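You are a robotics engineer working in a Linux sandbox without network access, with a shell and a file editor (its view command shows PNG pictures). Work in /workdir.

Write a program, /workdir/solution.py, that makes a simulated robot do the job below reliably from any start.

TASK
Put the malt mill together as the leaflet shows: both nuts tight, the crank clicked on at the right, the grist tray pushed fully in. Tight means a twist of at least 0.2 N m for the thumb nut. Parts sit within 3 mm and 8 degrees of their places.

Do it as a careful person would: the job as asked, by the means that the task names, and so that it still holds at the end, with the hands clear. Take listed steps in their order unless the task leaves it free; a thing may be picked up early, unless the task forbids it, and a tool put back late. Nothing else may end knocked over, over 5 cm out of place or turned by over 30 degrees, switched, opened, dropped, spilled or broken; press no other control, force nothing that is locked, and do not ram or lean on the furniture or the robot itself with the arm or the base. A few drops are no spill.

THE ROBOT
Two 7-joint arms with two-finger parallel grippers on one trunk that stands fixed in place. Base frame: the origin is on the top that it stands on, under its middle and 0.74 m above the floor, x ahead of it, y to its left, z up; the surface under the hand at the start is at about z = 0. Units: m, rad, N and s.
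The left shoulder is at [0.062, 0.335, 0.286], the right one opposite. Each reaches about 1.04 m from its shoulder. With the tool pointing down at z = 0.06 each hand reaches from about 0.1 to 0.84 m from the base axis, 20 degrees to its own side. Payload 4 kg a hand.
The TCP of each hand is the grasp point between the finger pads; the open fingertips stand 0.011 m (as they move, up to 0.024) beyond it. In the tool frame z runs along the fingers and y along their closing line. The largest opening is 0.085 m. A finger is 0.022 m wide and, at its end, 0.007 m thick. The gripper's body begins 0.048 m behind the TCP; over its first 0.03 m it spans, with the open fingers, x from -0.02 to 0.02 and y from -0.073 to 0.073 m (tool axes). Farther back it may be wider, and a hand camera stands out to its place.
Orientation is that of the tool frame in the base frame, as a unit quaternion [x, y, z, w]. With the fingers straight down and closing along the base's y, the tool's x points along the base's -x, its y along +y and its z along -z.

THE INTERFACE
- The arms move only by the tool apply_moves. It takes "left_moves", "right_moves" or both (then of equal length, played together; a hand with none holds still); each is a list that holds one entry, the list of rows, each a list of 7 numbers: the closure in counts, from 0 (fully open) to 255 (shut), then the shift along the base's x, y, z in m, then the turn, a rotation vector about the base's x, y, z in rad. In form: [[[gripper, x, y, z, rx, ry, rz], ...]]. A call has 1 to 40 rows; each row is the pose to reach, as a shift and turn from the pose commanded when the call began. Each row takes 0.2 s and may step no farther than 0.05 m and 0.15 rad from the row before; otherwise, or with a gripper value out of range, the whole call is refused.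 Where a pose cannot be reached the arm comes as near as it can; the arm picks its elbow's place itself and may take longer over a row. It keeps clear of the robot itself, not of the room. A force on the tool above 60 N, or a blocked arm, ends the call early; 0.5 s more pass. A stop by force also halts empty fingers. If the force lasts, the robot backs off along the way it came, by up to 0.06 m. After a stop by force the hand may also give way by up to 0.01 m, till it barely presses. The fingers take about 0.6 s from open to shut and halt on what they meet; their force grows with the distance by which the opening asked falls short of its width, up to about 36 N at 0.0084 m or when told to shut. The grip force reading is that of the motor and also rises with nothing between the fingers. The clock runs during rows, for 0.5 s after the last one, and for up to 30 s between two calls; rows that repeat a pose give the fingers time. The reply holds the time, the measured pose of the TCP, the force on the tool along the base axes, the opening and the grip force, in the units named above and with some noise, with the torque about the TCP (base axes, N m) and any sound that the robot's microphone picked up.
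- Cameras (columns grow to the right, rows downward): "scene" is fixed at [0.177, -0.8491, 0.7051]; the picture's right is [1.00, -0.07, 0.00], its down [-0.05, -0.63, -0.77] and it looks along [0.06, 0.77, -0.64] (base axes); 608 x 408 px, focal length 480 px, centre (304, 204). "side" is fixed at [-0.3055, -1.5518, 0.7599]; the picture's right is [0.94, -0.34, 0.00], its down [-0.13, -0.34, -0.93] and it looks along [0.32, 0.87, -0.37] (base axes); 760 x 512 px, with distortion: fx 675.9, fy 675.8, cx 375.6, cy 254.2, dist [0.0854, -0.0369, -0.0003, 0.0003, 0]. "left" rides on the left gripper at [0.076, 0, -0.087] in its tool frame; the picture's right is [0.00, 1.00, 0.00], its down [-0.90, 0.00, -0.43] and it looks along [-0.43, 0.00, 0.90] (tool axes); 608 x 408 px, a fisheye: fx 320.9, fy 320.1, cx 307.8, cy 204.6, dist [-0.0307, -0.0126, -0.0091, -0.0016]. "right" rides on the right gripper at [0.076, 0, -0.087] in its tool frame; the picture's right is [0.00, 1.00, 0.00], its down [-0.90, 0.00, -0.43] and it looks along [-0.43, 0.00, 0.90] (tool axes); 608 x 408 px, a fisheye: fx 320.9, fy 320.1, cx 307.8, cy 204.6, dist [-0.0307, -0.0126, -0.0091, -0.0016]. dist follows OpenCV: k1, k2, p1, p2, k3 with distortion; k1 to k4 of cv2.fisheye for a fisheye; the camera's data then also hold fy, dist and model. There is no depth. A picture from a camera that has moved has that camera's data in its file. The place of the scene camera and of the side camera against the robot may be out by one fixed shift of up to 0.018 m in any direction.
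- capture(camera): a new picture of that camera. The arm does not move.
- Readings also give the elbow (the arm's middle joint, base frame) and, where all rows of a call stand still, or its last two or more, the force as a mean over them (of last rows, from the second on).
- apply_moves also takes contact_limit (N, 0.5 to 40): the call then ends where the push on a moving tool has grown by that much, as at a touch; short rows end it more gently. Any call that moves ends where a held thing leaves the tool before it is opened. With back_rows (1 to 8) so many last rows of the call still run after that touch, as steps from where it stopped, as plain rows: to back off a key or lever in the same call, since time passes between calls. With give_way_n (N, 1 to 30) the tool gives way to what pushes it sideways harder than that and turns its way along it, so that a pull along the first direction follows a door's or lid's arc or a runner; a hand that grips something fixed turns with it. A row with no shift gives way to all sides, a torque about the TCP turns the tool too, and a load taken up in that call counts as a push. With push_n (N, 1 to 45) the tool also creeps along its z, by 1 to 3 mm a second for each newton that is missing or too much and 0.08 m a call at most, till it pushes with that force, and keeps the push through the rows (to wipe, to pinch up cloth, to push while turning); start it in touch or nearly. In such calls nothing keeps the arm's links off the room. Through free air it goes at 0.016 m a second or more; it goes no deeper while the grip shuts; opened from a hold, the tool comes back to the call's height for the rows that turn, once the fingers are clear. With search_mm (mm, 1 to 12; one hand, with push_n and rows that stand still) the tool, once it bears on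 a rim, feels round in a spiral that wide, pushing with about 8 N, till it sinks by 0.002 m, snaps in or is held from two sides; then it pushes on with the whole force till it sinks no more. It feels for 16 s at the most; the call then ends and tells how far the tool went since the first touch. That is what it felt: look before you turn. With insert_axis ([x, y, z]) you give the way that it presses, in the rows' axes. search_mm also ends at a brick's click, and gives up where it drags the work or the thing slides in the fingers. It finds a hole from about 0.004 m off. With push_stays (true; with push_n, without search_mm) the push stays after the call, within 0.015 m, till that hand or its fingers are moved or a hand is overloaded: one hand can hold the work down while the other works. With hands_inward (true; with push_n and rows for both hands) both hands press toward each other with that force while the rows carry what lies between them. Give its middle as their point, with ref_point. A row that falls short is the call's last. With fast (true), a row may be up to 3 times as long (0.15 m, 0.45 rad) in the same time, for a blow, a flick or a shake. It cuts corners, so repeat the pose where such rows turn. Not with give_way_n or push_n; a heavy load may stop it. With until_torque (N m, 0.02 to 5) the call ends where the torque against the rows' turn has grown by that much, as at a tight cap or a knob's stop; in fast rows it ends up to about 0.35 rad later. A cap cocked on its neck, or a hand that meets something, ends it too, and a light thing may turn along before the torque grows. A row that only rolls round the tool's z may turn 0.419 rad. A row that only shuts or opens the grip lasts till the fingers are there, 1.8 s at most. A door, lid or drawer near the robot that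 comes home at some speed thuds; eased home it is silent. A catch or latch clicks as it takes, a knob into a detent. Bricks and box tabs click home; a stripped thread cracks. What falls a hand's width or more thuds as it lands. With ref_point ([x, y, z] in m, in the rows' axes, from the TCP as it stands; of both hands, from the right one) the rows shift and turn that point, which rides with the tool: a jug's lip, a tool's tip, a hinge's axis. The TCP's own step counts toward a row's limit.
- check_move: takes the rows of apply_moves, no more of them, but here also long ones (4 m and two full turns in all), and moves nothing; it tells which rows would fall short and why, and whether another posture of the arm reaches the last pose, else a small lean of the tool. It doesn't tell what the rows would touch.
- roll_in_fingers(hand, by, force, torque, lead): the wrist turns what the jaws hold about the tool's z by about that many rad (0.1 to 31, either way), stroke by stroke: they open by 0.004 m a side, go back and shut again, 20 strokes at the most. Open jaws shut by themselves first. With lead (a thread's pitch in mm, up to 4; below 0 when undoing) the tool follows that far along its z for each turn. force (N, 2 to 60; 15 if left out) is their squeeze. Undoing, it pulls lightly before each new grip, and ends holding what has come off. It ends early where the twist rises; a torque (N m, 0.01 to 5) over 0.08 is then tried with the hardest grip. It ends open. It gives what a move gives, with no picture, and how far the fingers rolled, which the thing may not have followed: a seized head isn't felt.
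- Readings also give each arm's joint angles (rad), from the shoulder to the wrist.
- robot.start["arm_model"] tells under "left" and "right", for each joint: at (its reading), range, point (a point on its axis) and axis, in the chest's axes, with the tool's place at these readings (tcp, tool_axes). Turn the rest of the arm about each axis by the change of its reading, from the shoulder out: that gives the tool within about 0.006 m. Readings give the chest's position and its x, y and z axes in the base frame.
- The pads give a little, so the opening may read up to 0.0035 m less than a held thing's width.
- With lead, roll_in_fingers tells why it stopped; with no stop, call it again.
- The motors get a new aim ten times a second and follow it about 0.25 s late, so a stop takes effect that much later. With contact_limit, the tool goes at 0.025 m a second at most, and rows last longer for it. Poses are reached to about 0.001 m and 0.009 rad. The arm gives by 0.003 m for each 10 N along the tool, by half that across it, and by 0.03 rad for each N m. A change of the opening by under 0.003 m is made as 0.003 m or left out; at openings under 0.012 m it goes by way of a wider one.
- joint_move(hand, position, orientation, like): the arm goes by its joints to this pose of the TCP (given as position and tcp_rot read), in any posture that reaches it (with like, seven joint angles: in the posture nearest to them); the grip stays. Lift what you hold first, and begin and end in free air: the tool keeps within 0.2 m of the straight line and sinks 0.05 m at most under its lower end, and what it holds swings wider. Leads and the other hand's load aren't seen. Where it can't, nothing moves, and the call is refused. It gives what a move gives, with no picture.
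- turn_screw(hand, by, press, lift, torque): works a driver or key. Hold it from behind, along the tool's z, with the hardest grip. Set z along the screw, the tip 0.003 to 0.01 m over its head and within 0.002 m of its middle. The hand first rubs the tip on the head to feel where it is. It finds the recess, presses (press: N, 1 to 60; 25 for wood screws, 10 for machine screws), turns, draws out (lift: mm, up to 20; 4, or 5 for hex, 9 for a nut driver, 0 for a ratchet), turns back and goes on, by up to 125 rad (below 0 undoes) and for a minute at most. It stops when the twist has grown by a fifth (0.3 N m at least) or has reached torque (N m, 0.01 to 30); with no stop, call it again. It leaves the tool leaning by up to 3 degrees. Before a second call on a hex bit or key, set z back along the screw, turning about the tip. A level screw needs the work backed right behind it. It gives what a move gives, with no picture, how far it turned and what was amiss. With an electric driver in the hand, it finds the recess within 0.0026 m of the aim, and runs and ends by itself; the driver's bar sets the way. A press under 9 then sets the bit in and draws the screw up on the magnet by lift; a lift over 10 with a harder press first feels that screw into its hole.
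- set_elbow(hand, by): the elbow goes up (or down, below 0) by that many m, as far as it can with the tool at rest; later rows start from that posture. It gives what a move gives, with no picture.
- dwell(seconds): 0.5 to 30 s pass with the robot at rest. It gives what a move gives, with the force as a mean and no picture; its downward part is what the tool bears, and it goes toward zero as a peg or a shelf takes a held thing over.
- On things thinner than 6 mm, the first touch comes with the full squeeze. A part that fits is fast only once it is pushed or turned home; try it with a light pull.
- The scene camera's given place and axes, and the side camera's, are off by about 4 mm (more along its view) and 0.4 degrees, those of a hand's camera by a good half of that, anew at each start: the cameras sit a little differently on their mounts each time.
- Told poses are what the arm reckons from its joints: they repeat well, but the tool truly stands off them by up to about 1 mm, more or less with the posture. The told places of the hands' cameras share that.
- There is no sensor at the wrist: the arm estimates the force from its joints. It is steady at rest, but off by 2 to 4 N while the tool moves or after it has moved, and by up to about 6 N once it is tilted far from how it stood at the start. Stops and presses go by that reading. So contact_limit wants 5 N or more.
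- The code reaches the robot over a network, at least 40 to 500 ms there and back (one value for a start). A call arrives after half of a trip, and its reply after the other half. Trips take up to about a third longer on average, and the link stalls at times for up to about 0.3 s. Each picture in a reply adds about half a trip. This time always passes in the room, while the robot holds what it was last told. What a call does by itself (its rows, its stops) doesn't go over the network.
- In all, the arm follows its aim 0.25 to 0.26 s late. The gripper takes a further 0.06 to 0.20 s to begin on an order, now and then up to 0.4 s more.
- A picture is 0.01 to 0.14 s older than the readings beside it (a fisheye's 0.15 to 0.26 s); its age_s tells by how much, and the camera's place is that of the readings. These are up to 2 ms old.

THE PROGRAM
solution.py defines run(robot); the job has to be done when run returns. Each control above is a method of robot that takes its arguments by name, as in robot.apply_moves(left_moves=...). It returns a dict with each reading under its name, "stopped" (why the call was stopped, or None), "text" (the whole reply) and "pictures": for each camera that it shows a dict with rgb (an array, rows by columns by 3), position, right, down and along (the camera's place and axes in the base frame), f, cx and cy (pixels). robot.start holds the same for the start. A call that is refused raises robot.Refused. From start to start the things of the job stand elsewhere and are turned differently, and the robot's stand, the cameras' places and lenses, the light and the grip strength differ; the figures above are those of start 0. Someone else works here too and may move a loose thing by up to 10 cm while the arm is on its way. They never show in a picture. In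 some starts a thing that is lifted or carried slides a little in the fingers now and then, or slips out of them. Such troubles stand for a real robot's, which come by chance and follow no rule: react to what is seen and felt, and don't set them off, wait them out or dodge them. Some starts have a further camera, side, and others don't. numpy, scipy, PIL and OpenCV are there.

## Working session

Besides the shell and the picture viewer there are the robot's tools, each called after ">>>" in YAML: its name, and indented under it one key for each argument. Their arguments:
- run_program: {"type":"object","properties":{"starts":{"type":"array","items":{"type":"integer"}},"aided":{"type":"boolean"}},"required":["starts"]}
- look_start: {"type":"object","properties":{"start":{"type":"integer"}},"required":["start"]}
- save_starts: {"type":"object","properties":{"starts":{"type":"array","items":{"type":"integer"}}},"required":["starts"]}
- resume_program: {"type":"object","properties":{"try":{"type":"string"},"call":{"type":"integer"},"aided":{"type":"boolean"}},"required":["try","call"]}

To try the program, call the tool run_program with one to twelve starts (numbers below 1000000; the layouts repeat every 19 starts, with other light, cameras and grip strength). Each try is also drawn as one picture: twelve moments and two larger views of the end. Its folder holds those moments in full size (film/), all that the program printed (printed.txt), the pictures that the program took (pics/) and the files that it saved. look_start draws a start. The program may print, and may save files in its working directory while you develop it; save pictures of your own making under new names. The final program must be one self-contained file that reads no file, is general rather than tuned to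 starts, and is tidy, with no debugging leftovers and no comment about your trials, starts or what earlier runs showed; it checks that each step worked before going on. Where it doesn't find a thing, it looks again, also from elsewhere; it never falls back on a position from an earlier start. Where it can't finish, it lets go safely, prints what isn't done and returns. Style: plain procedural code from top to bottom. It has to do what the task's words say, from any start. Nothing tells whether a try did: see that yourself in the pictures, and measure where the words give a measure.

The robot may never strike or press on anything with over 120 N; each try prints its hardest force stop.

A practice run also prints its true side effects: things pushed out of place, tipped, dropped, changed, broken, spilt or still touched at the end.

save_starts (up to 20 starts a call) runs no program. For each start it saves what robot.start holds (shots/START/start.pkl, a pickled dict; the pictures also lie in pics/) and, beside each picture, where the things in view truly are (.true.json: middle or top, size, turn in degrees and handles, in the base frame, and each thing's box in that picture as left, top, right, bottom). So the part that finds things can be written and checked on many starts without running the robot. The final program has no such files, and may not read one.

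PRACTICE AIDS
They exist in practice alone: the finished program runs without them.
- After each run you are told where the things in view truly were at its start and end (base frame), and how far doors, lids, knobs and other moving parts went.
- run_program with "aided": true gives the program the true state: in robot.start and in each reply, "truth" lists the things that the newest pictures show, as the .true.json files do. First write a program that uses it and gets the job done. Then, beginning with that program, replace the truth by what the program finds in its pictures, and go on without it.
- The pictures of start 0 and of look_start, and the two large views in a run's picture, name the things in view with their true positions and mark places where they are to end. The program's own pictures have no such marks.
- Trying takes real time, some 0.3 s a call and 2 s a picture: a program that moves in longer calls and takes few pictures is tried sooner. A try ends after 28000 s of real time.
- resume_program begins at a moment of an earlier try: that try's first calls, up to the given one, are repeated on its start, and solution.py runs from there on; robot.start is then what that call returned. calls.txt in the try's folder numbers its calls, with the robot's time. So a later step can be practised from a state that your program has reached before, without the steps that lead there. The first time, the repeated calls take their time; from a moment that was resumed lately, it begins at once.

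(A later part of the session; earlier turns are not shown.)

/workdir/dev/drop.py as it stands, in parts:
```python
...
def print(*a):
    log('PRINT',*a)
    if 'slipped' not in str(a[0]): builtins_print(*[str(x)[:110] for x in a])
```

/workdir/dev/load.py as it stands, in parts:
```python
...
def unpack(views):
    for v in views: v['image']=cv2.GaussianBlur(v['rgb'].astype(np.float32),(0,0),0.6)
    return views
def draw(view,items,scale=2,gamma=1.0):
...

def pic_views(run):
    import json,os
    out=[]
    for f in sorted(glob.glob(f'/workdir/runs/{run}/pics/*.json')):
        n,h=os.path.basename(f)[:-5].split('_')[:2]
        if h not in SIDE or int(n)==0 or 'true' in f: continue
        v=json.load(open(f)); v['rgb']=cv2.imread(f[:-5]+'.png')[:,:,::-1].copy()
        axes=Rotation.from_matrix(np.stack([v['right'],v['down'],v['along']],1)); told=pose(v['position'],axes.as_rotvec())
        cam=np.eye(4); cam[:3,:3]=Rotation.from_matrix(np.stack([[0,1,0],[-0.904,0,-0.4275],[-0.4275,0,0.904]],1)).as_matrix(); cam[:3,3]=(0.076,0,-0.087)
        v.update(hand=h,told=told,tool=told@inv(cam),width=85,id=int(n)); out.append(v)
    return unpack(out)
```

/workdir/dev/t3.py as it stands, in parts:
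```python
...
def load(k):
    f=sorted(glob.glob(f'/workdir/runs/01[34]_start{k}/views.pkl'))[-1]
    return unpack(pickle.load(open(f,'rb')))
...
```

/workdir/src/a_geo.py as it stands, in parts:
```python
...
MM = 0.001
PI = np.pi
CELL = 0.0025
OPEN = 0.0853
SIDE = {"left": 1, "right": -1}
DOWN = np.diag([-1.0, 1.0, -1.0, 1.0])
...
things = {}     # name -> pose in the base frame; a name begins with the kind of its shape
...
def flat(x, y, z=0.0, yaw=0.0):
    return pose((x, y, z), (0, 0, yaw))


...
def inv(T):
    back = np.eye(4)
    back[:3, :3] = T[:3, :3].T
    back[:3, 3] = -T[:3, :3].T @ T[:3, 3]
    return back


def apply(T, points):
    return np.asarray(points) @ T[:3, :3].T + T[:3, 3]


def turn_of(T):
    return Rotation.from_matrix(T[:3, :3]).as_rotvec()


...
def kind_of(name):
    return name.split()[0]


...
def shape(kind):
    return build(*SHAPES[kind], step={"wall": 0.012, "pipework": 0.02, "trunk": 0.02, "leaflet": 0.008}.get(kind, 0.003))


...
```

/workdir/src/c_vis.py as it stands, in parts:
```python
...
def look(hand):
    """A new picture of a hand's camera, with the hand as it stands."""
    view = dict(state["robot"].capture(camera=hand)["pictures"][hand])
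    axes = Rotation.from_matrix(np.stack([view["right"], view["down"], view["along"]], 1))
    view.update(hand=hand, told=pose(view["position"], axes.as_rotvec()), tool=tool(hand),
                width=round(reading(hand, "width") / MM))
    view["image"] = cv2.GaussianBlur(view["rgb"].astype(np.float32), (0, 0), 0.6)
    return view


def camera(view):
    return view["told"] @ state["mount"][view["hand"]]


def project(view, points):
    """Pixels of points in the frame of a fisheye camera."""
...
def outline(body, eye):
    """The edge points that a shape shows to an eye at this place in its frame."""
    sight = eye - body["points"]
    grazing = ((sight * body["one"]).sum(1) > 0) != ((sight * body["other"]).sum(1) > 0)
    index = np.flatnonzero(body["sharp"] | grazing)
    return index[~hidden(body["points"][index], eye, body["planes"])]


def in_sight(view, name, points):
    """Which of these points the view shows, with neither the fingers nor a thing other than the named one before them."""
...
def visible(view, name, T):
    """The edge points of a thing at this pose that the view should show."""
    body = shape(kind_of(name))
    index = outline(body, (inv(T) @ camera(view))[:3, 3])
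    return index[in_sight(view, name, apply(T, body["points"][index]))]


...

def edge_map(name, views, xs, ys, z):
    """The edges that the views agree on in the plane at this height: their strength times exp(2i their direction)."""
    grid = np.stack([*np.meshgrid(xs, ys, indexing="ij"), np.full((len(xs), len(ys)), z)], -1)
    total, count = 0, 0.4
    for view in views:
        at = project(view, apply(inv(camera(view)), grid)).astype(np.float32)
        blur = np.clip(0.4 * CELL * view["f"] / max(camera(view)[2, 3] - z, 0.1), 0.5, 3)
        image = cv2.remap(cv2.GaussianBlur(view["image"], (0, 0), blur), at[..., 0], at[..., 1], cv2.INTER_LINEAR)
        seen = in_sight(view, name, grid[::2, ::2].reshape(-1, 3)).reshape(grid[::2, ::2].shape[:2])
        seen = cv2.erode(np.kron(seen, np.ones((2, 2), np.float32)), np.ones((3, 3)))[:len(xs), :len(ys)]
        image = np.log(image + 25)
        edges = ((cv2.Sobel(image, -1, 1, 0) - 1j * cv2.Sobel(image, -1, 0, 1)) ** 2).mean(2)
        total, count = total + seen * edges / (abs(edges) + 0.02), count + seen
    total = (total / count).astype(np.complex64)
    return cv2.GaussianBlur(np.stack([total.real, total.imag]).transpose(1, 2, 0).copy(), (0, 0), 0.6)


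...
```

```bash
cd /workdir; ls -la runs/025_*/views.pkl; for k in 110 113 117 118; do echo == $k; grep -E "^DROP|suspects" runs/025_start$k/log.txt | sed -e 's/\.[0-9]\([,)]\)/\1/g' | cut -c1-130 | head -14; done; ls runs/025_start110/pics | head -12; cat runs/025_start110/pics/$(ls runs/025_start110/pics | grep left | grep -v true | grep json | sed -n 2p)
```

```text
-rw-r--r-- 1 agent agent 297041760 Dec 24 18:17 runs/025_start117/views.pkl
== 110
DROP roller row 9/14 from (408,43,177) to [([0.375, -0.061, 0.017], 160, 90)]
    suspects [13, 14, 15] ['(481,229,17)', '(472,106,17)']
    suspects [22, 23, 24, 25, 26, 27] ['(483,243,17)']
    suspects [31, 32, 33, 34, 35, 36] []
    suspects [37, 38, 39, 40, 41, 42] ['(473,95,17)', '(485,233,17)', '(468,62,87)']
    suspects [53, 54, 55] ['(485,213,17)', '(475,110,17)']
    suspects [62, 63, 64, 65, 66, 67] ['(480,229,17)']
    suspects [71, 72, 73, 74, 75, 76] ['(479,209,17)']
    suspects [80, 81, 82, 83, 84, 85] ['(468,62,87)']
    suspects [89, 90, 91, 92, 93, 94] ['(484,241,17)']
    suspects [98, 99, 100, 101, 102, 103] ['(482,232,17)']
    suspects [107, 108, 109, 110, 111, 112] ['(468,62,87)', '(473,94,17)']
    suspects [119, 120, 121, 122, 123, 124] ['(482,241,17)']
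    suspects [128, 129, 130, 131, 132, 133] []
== 113
DROP roller row 12/14 from (348,-80,131) to [([0.347, -0.092, 0.092], -180, 90)]
    suspects [13, 14, 15] ['(490,-42,17)', '(488,-110,17)', '(350,-91,117)']
    suspects [25, 26, 27, 28, 29, 30] ['(341,-89,117)']
    suspects [35, 36, 37] ['(488,-110,17)', '(491,12,17)', '(350,-91,117)']
    suspects [47, 48, 49, 50, 51, 52] ['(340,-90,117)']
    suspects [57, 58, 59] ['(491,-34,17)', '(350,-92,117)']
    suspects [66, 67, 68, 69, 70, 71] ['(340,-91,117)']
    suspects [76, 77, 78] ['(351,-92,117)']
    suspects [82, 83, 84, 85, 86, 87] ['(341,-90,117)']
    suspects [92, 93, 94] ['(350,-91,117)']
    suspects [98, 99, 100, 101, 102, 103] ['(341,-89,117)']
    suspects [108, 109, 110] ['(488,-111,17)', '(350,-91,117)']
    suspects [114, 115, 116] ['(292,-101,17)']
    suspects [120, 121, 122, 123, 124, 125] ['(341,-91,117)']
== 117
DROP roller row 6/14 from (431,-35,157) to [([0.386, -0.053, 0.017], 9, 90)]
    suspects [13, 14, 15] ['(384,-54,17)', '(519,3,17)']
DROP plate row 13/29 from (338,7,160) to [([0.151, 0.006, 0.028], 6, 0)]
    suspects [23, 24, 25] ['(499,-81,35)', '(203,138,27)', '(443,80,97)']
    suspects [29, 30, 31] ['(502,-70,27)', '(325,60,197)', '(421,67,142)']
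    suspects [35, 36, 37] ['(503,-62,27)', '(325,79,197)', '(419,54,127)']
    suspects [41, 42, 43] ['(503,-73,27)', '(335,80,222)', '(325,69,197)']
    suspects [47, 48, 49] ['(508,-89,35)', '(325,76,197)', '(335,89,222)']
    suspects [53, 54, 55] ['(503,-71,27)', '(502,-116,27)', '(325,59,197)']
    suspects [59, 60, 61] ['(503,-69,27)', '(325,64,197)', '(421,65,142)']
DROP cap 1 row 7/11 from (395,115,160) to [([0.238, 0.262, 0.006], 134, 0), ([0.377, 0.07, 0.013], -75, 90)]
    suspects [66, 67, 68] ['(251,247,8)']
    suspects [72, 73, 74, 75, 76, 77] ['(400,60,123)', '(412,-363,8)', '(247,250,8)']
    suspects [88, 89, 90] ['(251,247,8)', '(449,68,78)']
== 118
DROP roller row 8/14 from (417,18,177) to [([0.426, -0.09, 0.017], 169, 90)]
    suspects [13, 14, 15] ['(424,-89,17)']
DROP plate row 11/29 from (326,-4,120) to [([0.331, 0.014, 0.006], -18, 89)]
    suspects [23, 24, 25] ['(327,10,2)', '(267,-53,35)', '(391,41,142)']
DROP cap 1 row 18/32 from (409,57,163) to [([0.558, 0.366, 0.006], -8, 0), ([0.351, -0.025, 0.009], -133, 90)]
    suspects [35, 36, 37] ['(351,-24,8)', '(381,69,123)']
    suspects [44, 45, 46, 47, 48, 49] ['(351,-25,8)', '(431,69,76)', '(352,-367,8)']
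DROP cap 2 row 12/18 from (439,71,160) to [([0.516, -0.016, 0.006], -12, 180), ([0.398, 0.109, 0.104], 90, 0)]
    suspects [59, 60, 61] ['(516,-15,6)', '(435,69,106)']
DROP nut 1 row 3/13 from (243,239,100) to [([0.234, 0.247, 0.007], -88, 0), ([0.157, 0.159, 0.007], -87, 0)]
    suspects [69, 70, 71] ['(234,245,7)']
DROP nut 2 row 11/13 from (376,30,140) to [([0.376, 0.11, 0.123], -88, 0), ([0.376, 0.03, 0.123], -90, 0)]
    suspects [79, 80, 81] ['(426,57,82)']
    suspects [85, 86, 87, 88, 89, 90] ['(429,87,82)', '(429,-214,12)', '(414,80,207)']
000_left.json
000_left.png
000_right.json
000_right.png
000_scene.json
000_scene.png
000_side.json
000_side.png
013_left.json
013_left.png
017_left.json
017_left.png
{"position": [0.3411, 0.2636, 0.4463], "right": [-1.0, -0.0058, 0.0002], "down": [-0.0052, 0.9004, 0.435], "along": [-0.0027, 0.435, -0.9004], "f": 320.9, "cx": 307.8, "cy": 204.6, "fy": 320.1, "dist": [-0.0307, -0.0126, -0.0091, -0.0016], "model": "fisheye", "age_s": 0.201}
```

```bash
cd /workdir; cat > dev/d1.py <<'E'
exec(open('/workdir/dev/load.py').read())
import sys
V=pic_views(sys.argv[1]); k=int(sys.argv[2])
ims=[]
for i in range(6):
    a=V[i]; b=min(V[k:k+9],key=lambda v:np.abs(v['told']-a['told']).sum())
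    print(i,b['id'],(b['told'][:3,3]-a['told'][:3,3])/MM,np.degrees(turn_of(b['told']@inv(a['told']))),a['rgb'].mean(),b['rgb'].mean())
    d=np.abs(np.log(cv2.GaussianBlur(b['image'],(0,0),1.0)+25)-np.log(cv2.GaussianBlur(a['image'],(0,0),1.0)+25))
    ims.append(np.hstack([a['rgb'],b['rgb'],np.clip(d*600,0,255).astype(np.uint8)])[:,:,::-1])
cv2.imwrite('pics/v.png',np.vstack([ims[i] for i in map(int,sys.argv[3:])]))
E
python dev/d1.py 025_start110 22 1 2 4 5
```

```text
0 1037 [  73.4 -385.4 -202.3] [-0.0936  0.0739 34.8295] 109.22254203216374 97.89516280744753
1 1037 [  -6.2 -196.2 -202.8] [ 0.2871  0.2438 35.2074] 124.26287974071208 97.89516280744753
2 1037 [ 164.5  -16.5 -203.3] [ 0.1533  0.2803 35.6614] 110.46874865626074 97.89516280744753
3 1025 [  68.5  300.2 -194.4] [ -0.0797   0.2124 -35.2583] 110.41821868550052 112.28642877106984
4 1025 [ -10.9  110.2 -194.8] [  0.0085   0.2145 -35.2378] 98.68734278250774 112.28642877106984
5 1025 [ 158.1  -68.9 -194.9] [ -0.2729   0.3084 -35.0872] 105.61088670665634 112.28642877106984
```

View /workdir/pics/v.png

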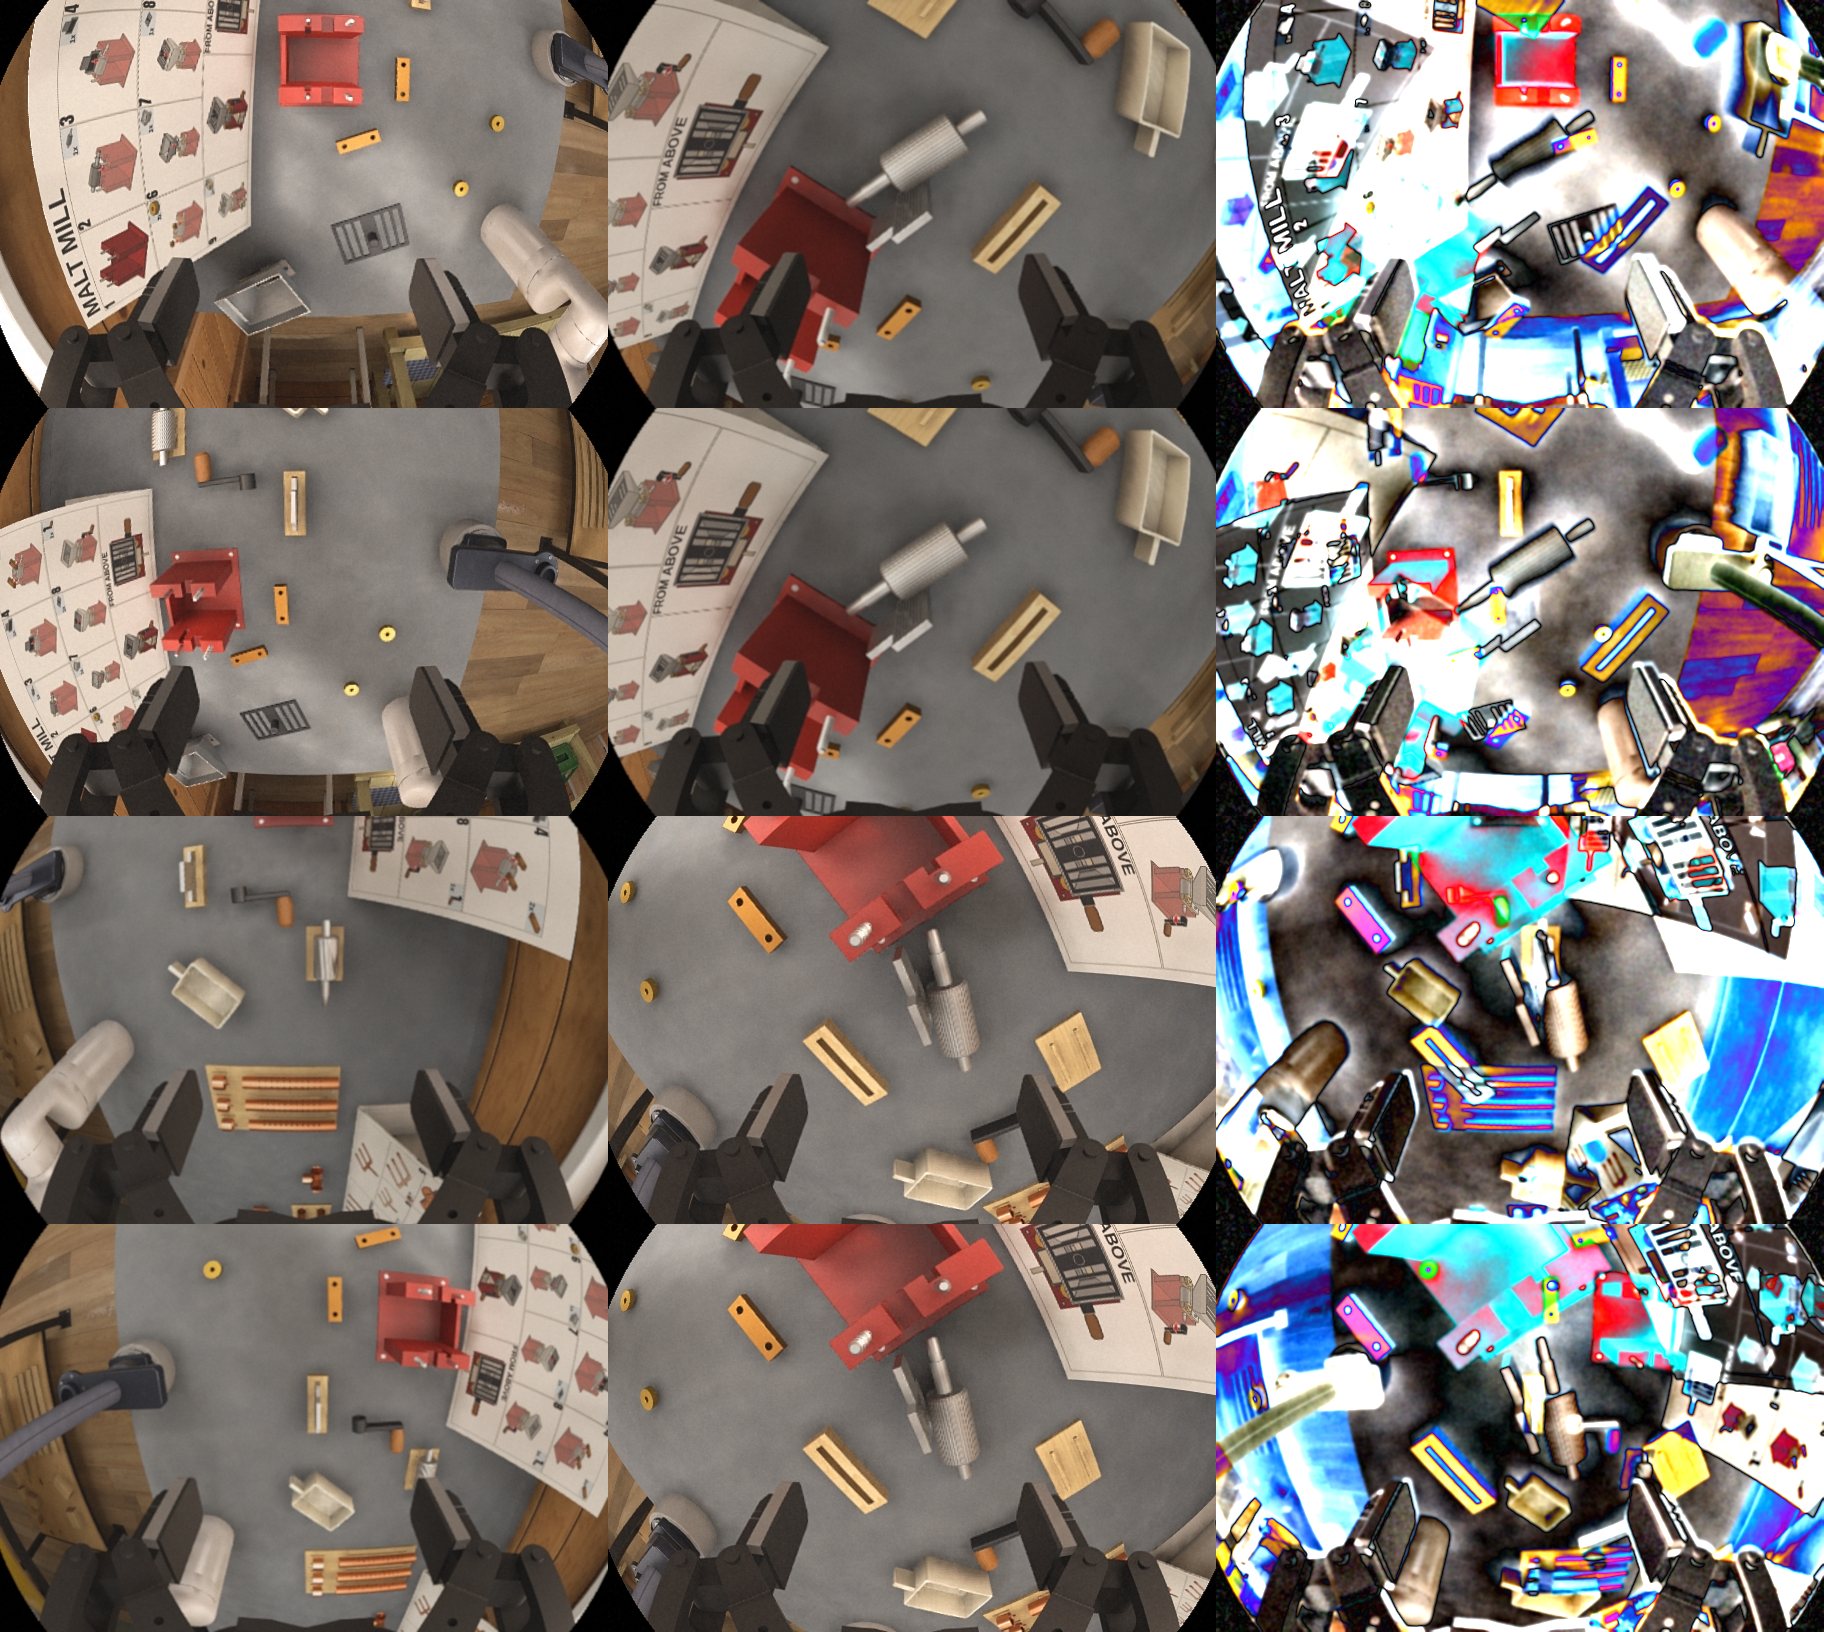

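```bash
cd /workdir; sed -i "s|for f in sorted(glob.glob(f'/workdir/runs/{run}/pics/\*.json')):|for f in sorted(glob.glob(f'/workdir/runs/{run}/pics/*.json'),key=lambda f:int(os.path.basename(f).split('_')[0]))[:limit]:|; s|def pic_views(run):|def pic_views(run,limit=None):|" dev/load.py; sed -i 's/pic_views(sys.argv\[1\])/pic_views(sys.argv[1],140)/' dev/d1.py; sed -i "s|cv2.imwrite('pics/v.png',np.vstack(\[ims\[i\] for i in map(int,sys.argv\[3:\])\]))|cv2.imwrite('pics/v.png',cv2.resize(np.vstack([ims[i] for i in map(int,sys.argv[3:])]),None,fx=0.8,fy=0.8,interpolation=cv2.INTER_AREA))|" dev/d1.py; python dev/d1.py 025_start110 22 2 4 5
```

```text
0 123 [-0.9  0.7  0.7] [-0.4202 -0.0233 -0.246 ] 109.22254203216374 106.83647365196079
1 127 [-1.  -0.4 -0.2] [-0.0383  0.0288 -0.3398] 124.26287974071208 124.9164852618679
2 130 [ 0.6 -1.  -0.3] [0.1501 0.0972 0.3265] 110.46874865626074 105.0437521499828
3 136 [-1.   0.9  0.5] [-0.1141 -0.5208 -0.0025] 110.41821868550052 103.91984998495012
4 139 [1.  0.1 0. ] [ 0.1718  0.2023 -0.1036] 98.68734278250774 105.44864228586171
5 143 [-0.7  0.3  0.6] [-0.2023  0.142   0.0407] 105.61088670665634 99.76165559425525
```

View /workdir/pics/v.png

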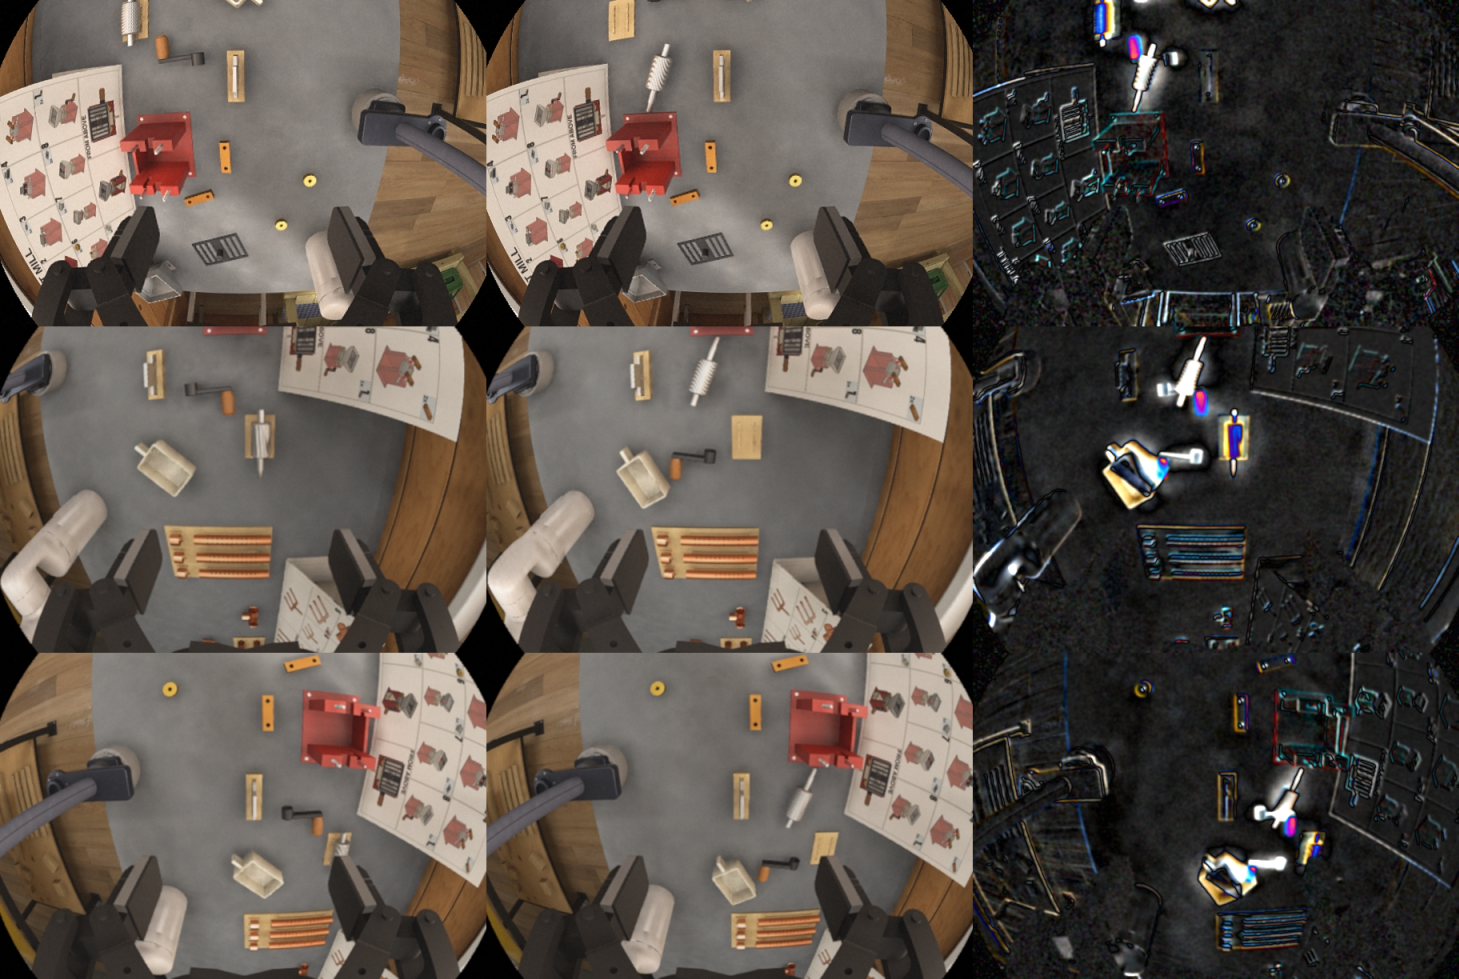

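```bash
cd /workdir; cp -r src src_v2; python - <<'E'
import re
p='src/c_vis.py'; s=open(p).read()
i=s.index('def edge_map(')
s=s[:i]+'''def sample(view, image, points):
    """What an image that goes with this view holds at a grid of points."""
    at = project(view, apply(inv(camera(view)), points)).astype(np.float32)
    return cv2.remap(image, at[..., 0], at[..., 1], cv2.INTER_LINEAR)


def note_changes(view, before):
    """Mark as fresh only those pixels of a view that differ from an earlier one from the same place."""
    table = apply(flat(*camera(view)[:2, 3]), list(product((-0.2, 0, 0.2), (-0.2, 0, 0.2), [0])))
    warp = cv2.findHomography(*(project(v, apply(inv(camera(v)), table)) for v in (before, view)))[0]
    now, then = (np.log(cv2.GaussianBlur(v["image"], (0, 0), 1.0) + 25) for v in (view, before))
    then = cv2.warpPerspective(then, warp, now.shape[1::-1], borderMode=cv2.BORDER_REPLICATE)
    then += np.median(now - then, (0, 1))
    change = np.maximum(now - cv2.dilate(then, None), cv2.erode(then, None) - now).max(2)
    view["fresh"] = cv2.dilate(np.clip((change - 0.04) / 0.08, 0, 1), None, iterations=2)


def note_known(view):
    """Mark as fresh only those pixels of a view that do not lie on the edge of a known thing."""
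    for name, T in things.items():
        body, index = shape(kind_of(name)), visible(view, name, T)
        ends = body["points"][index, None] + np.array([[-2 * MM], [2 * MM]]) * body["along"][index, None]
        cv2.polylines(view["fresh"], project(view, apply(inv(camera(view)) @ T, ends)).round().astype(np.int32), False, 0, 3)


def edge_map(name, views, xs, ys, z):
    """The fresh edges that the views agree on in the plane at this height, as six terms to be weighed by terms_for."""
    grid = np.stack([*np.meshgrid(xs, ys, indexing="ij"), np.full((len(xs), len(ys)), z)], -1)
    total, count = 0, 0.4
    for view in views:
        sight = camera(view)[:3, 3] - grid
        slant = (sight[..., :1] - 1j * sight[..., 1:2]) / np.maximum(sight[..., 2:], 0.05)
        blur = np.clip(0.4 * CELL * view["f"] / max(sight[0, 0, 2], 0.1), 0.5, 3)
        image = np.log(sample(view, cv2.GaussianBlur(view["image"], (0, 0), blur), grid) + 25)
        seen = in_sight(view, name, grid[::2, ::2].reshape(-1, 3)).reshape(grid[::2, ::2].shape[:2])
        seen = cv2.erode(np.kron(seen, np.ones((2, 2), np.float32)), None)[:len(xs), :len(ys), None]
        edges = ((cv2.Sobel(image, -1, 1, 0) - 1j * cv2.Sobel(image, -1, 0, 1)) ** 2).mean(2, keepdims=True)
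        edges *= seen * sample(view, view["fresh"], grid)[..., None] / (abs(edges) + 0.02)
        total, count = total + edges * np.dstack([np.ones_like(slant), slant, slant ** 2]), count + seen
    return cv2.GaussianBlur((total / count).astype(np.complex64).view(np.float32), (0, 0), 0.6)


def terms_for(direction):
    """The weights that turn an edge map into the strength of the edges along this direction."""
    level, up = (direction[0] + 1j * direction[1]) / np.linalg.norm(direction), direction[2] / np.linalg.norm(direction)
    return np.complex64([level ** 2, -2 * up * level, up ** 2]).view(np.float32)


def candidates(name, lying, views, area, yaws, count, lift=0.0):
    """Scored poses in the area (x from, to, y from, to) at which the thing matches the views' edges best.

    Each pose in lying is turned by the yaws and raised by up to lift, and gives that count of them."""
    @lru_cache(None)
    def strength(*direction):
        return (100 * space @ terms_for(direction)).clip(-100, 100).astype(np.int16).ravel()

    body, marks, found = shape(kind_of(name)), [], []
    for rest in lying:
        index = outline(body, apply(inv(rest), (0, 0, 2.0)))
        index = np.random.default_rng(0).permutation(index[abs(body["along"][index] @ rest[2, :3]) < 0.85])[:100]
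        marks.append((apply(rest, body["points"][index]) / [CELL, CELL, LAYER], body["along"][index] @ rest[:3, :3].T))
    every, lifts = np.vstack([points for points, _ in marks]), round(lift / LAYER) + 1
    rim = int(np.hypot(every[:, 0], every[:, 1]).max()) + 2
    xs, ys = (np.arange(low - rim * CELL, high + rim * CELL, CELL) for low, high in (area[:2], area[2:]))
    layers = {int(layer) + up for layer in set(every[:, 2].round()) for up in range(lifts)}
    space = np.zeros((max(layers) + 2, len(xs), len(ys), 6), np.float32)
    for layer in layers:
        space[layer] = edge_map(name, views, xs, ys, layer * LAYER)
    for rest, (points, along) in zip(lying, marks):
        scores = np.zeros((len(yaws), lifts * len(xs) * len(ys)), np.int16)
        for score, yaw in zip(scores, yaws):
            turn = flat(0, 0, 0, yaw)
            starts = (apply(turn, points).round().astype(int) + [rim, rim, 0]) @ [len(ys), 1, len(xs) * len(ys)]
            directions = (4 * apply(turn, along)).round()
            for start, direction in zip(starts, directions * np.sign(directions @ [1, 10, 100])[:, None]):
                score += strength(*direction)[start:start + len(score)]
        scores = scores.reshape(-1, lifts, len(xs), len(ys))[..., :-2 * rim, :-2 * rim]
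        best = scores.max(0)
        for _ in range(count):
            up, i, j = np.unravel_index(best.argmax(), best.shape)
            T = flat(xs[i + rim], ys[j + rim], up * LAYER, yaws[scores[:, up, i, j].argmax()]) @ rest
            found.append((best[up, i, j] / 100 / len(points), T))
            best[:, max(0, i - 5):i + 6, max(0, j - 5):j + 6] = -100
    return found
'''
s=s.replace('''    view["image"] = cv2.GaussianBlur(view["rgb"].astype(np.float32), (0, 0), 0.6)
''','''    view["image"] = cv2.GaussianBlur(view["rgb"].astype(np.float32), (0, 0), 0.6)
    view["fresh"] = np.ones(view["rgb"].shape[:2], np.float32)
''')
open(p,'w').write(s)
p='src/a_geo.py'; s=open(p).read()
s=s.replace("CELL = 0.0025\n","CELL = 0.0025\nLAYER = 0.005\n"); open(p,'w').write(s)
p='dev/load.py'; s=open(p).read()
s=s.replace("    for v in views: v['image']=cv2.GaussianBlur(v['rgb'].astype(np.float32),(0,0),0.6)\n","    for v in views: v['image']=cv2.GaussianBlur(v['rgb'].astype(np.float32),(0,0),0.6); v['fresh']=np.ones(v['rgb'].shape[:2],np.float32)\n"); open(p,'w').write(s)
E
cat dev/t17.py dev/lay.py; grep -n "candidates(" src/*.py
```

```text
exec(open('/workdir/dev/load.py').read())
import sys
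ims=[]
for run in sys.argv[1:]:
    V=pic_views(run)[:6]; things.clear(); things['trunk']=np.eye(4); state['mount']={h:np.eye(4) for h in SIDE}
    c=candidates("frame", np.eye(4), V, (0.2, 0.5, -0.25, 0.25), (-0.1, 0, 0.1), 3)
    fits=[fit('frame',V,T,LYING) for T,_ in c]
    print(run,[(np.round(T[:2,3],3).tolist(),round(float(s),2),round(b,2)) for (_,s),(T,b) in zip(c,fits)],[round(fit('frame',[v],fits[0][0],LYING,4)[1],2) for v in V])
    ims+=[draw(V[i],[('frame',fits[0][0])],1) for i in (1,4)]
cv2.imwrite('/workdir/pics/v.png',np.vstack([np.hstack(ims[i:i+2]) for i in range(0,min(4,len(ims)),2)]))
import json,glob,numpy as np,pickle
def layout(k):
    out={}
    for f in glob.glob(f'/workdir/shots/{k}/pics/*.true.json'):
        d=json.load(open(f))
        L=d if isinstance(d,list) else d.get('things',d)
        for t in L:
            p=t['centre']
            out[(t['name'],tuple(p))]=t
    return out
if __name__=='__main__':
    for k in range(19):
        L=layout(k)
        print(k,' '.join(f"{n.split()[-1]}({p[0]*1000:.0f},{p[1]*1000:.0f},{t.get('yaw',0):.0f})" for (n,p),t in sorted(L.items()) if n.split()[-1] in('hopper','guard','nut','cap','plate','crank','roller','tray','leaflet')))
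src/c_vis.py:218:def candidates(name, lying, views, area, yaws, count, lift=0.0):
src/e_find.py:42:    for T, score in candidates(name, rest, views, area, yaws, count, min(sectors, len(yaws))):
src/e_find.py:88:            for T, _ in candidates("frame", np.eye(4), views, (0.2, 0.5, -0.25, 0.25), (-0.1, 0, 0.1), 3)]
src/e_find.py:102:    T = best([T for T, _ in candidates("leaflet", np.eye(4), views, area, np.linspace(-0.2, 0.2, 21), 12)], 14)
```

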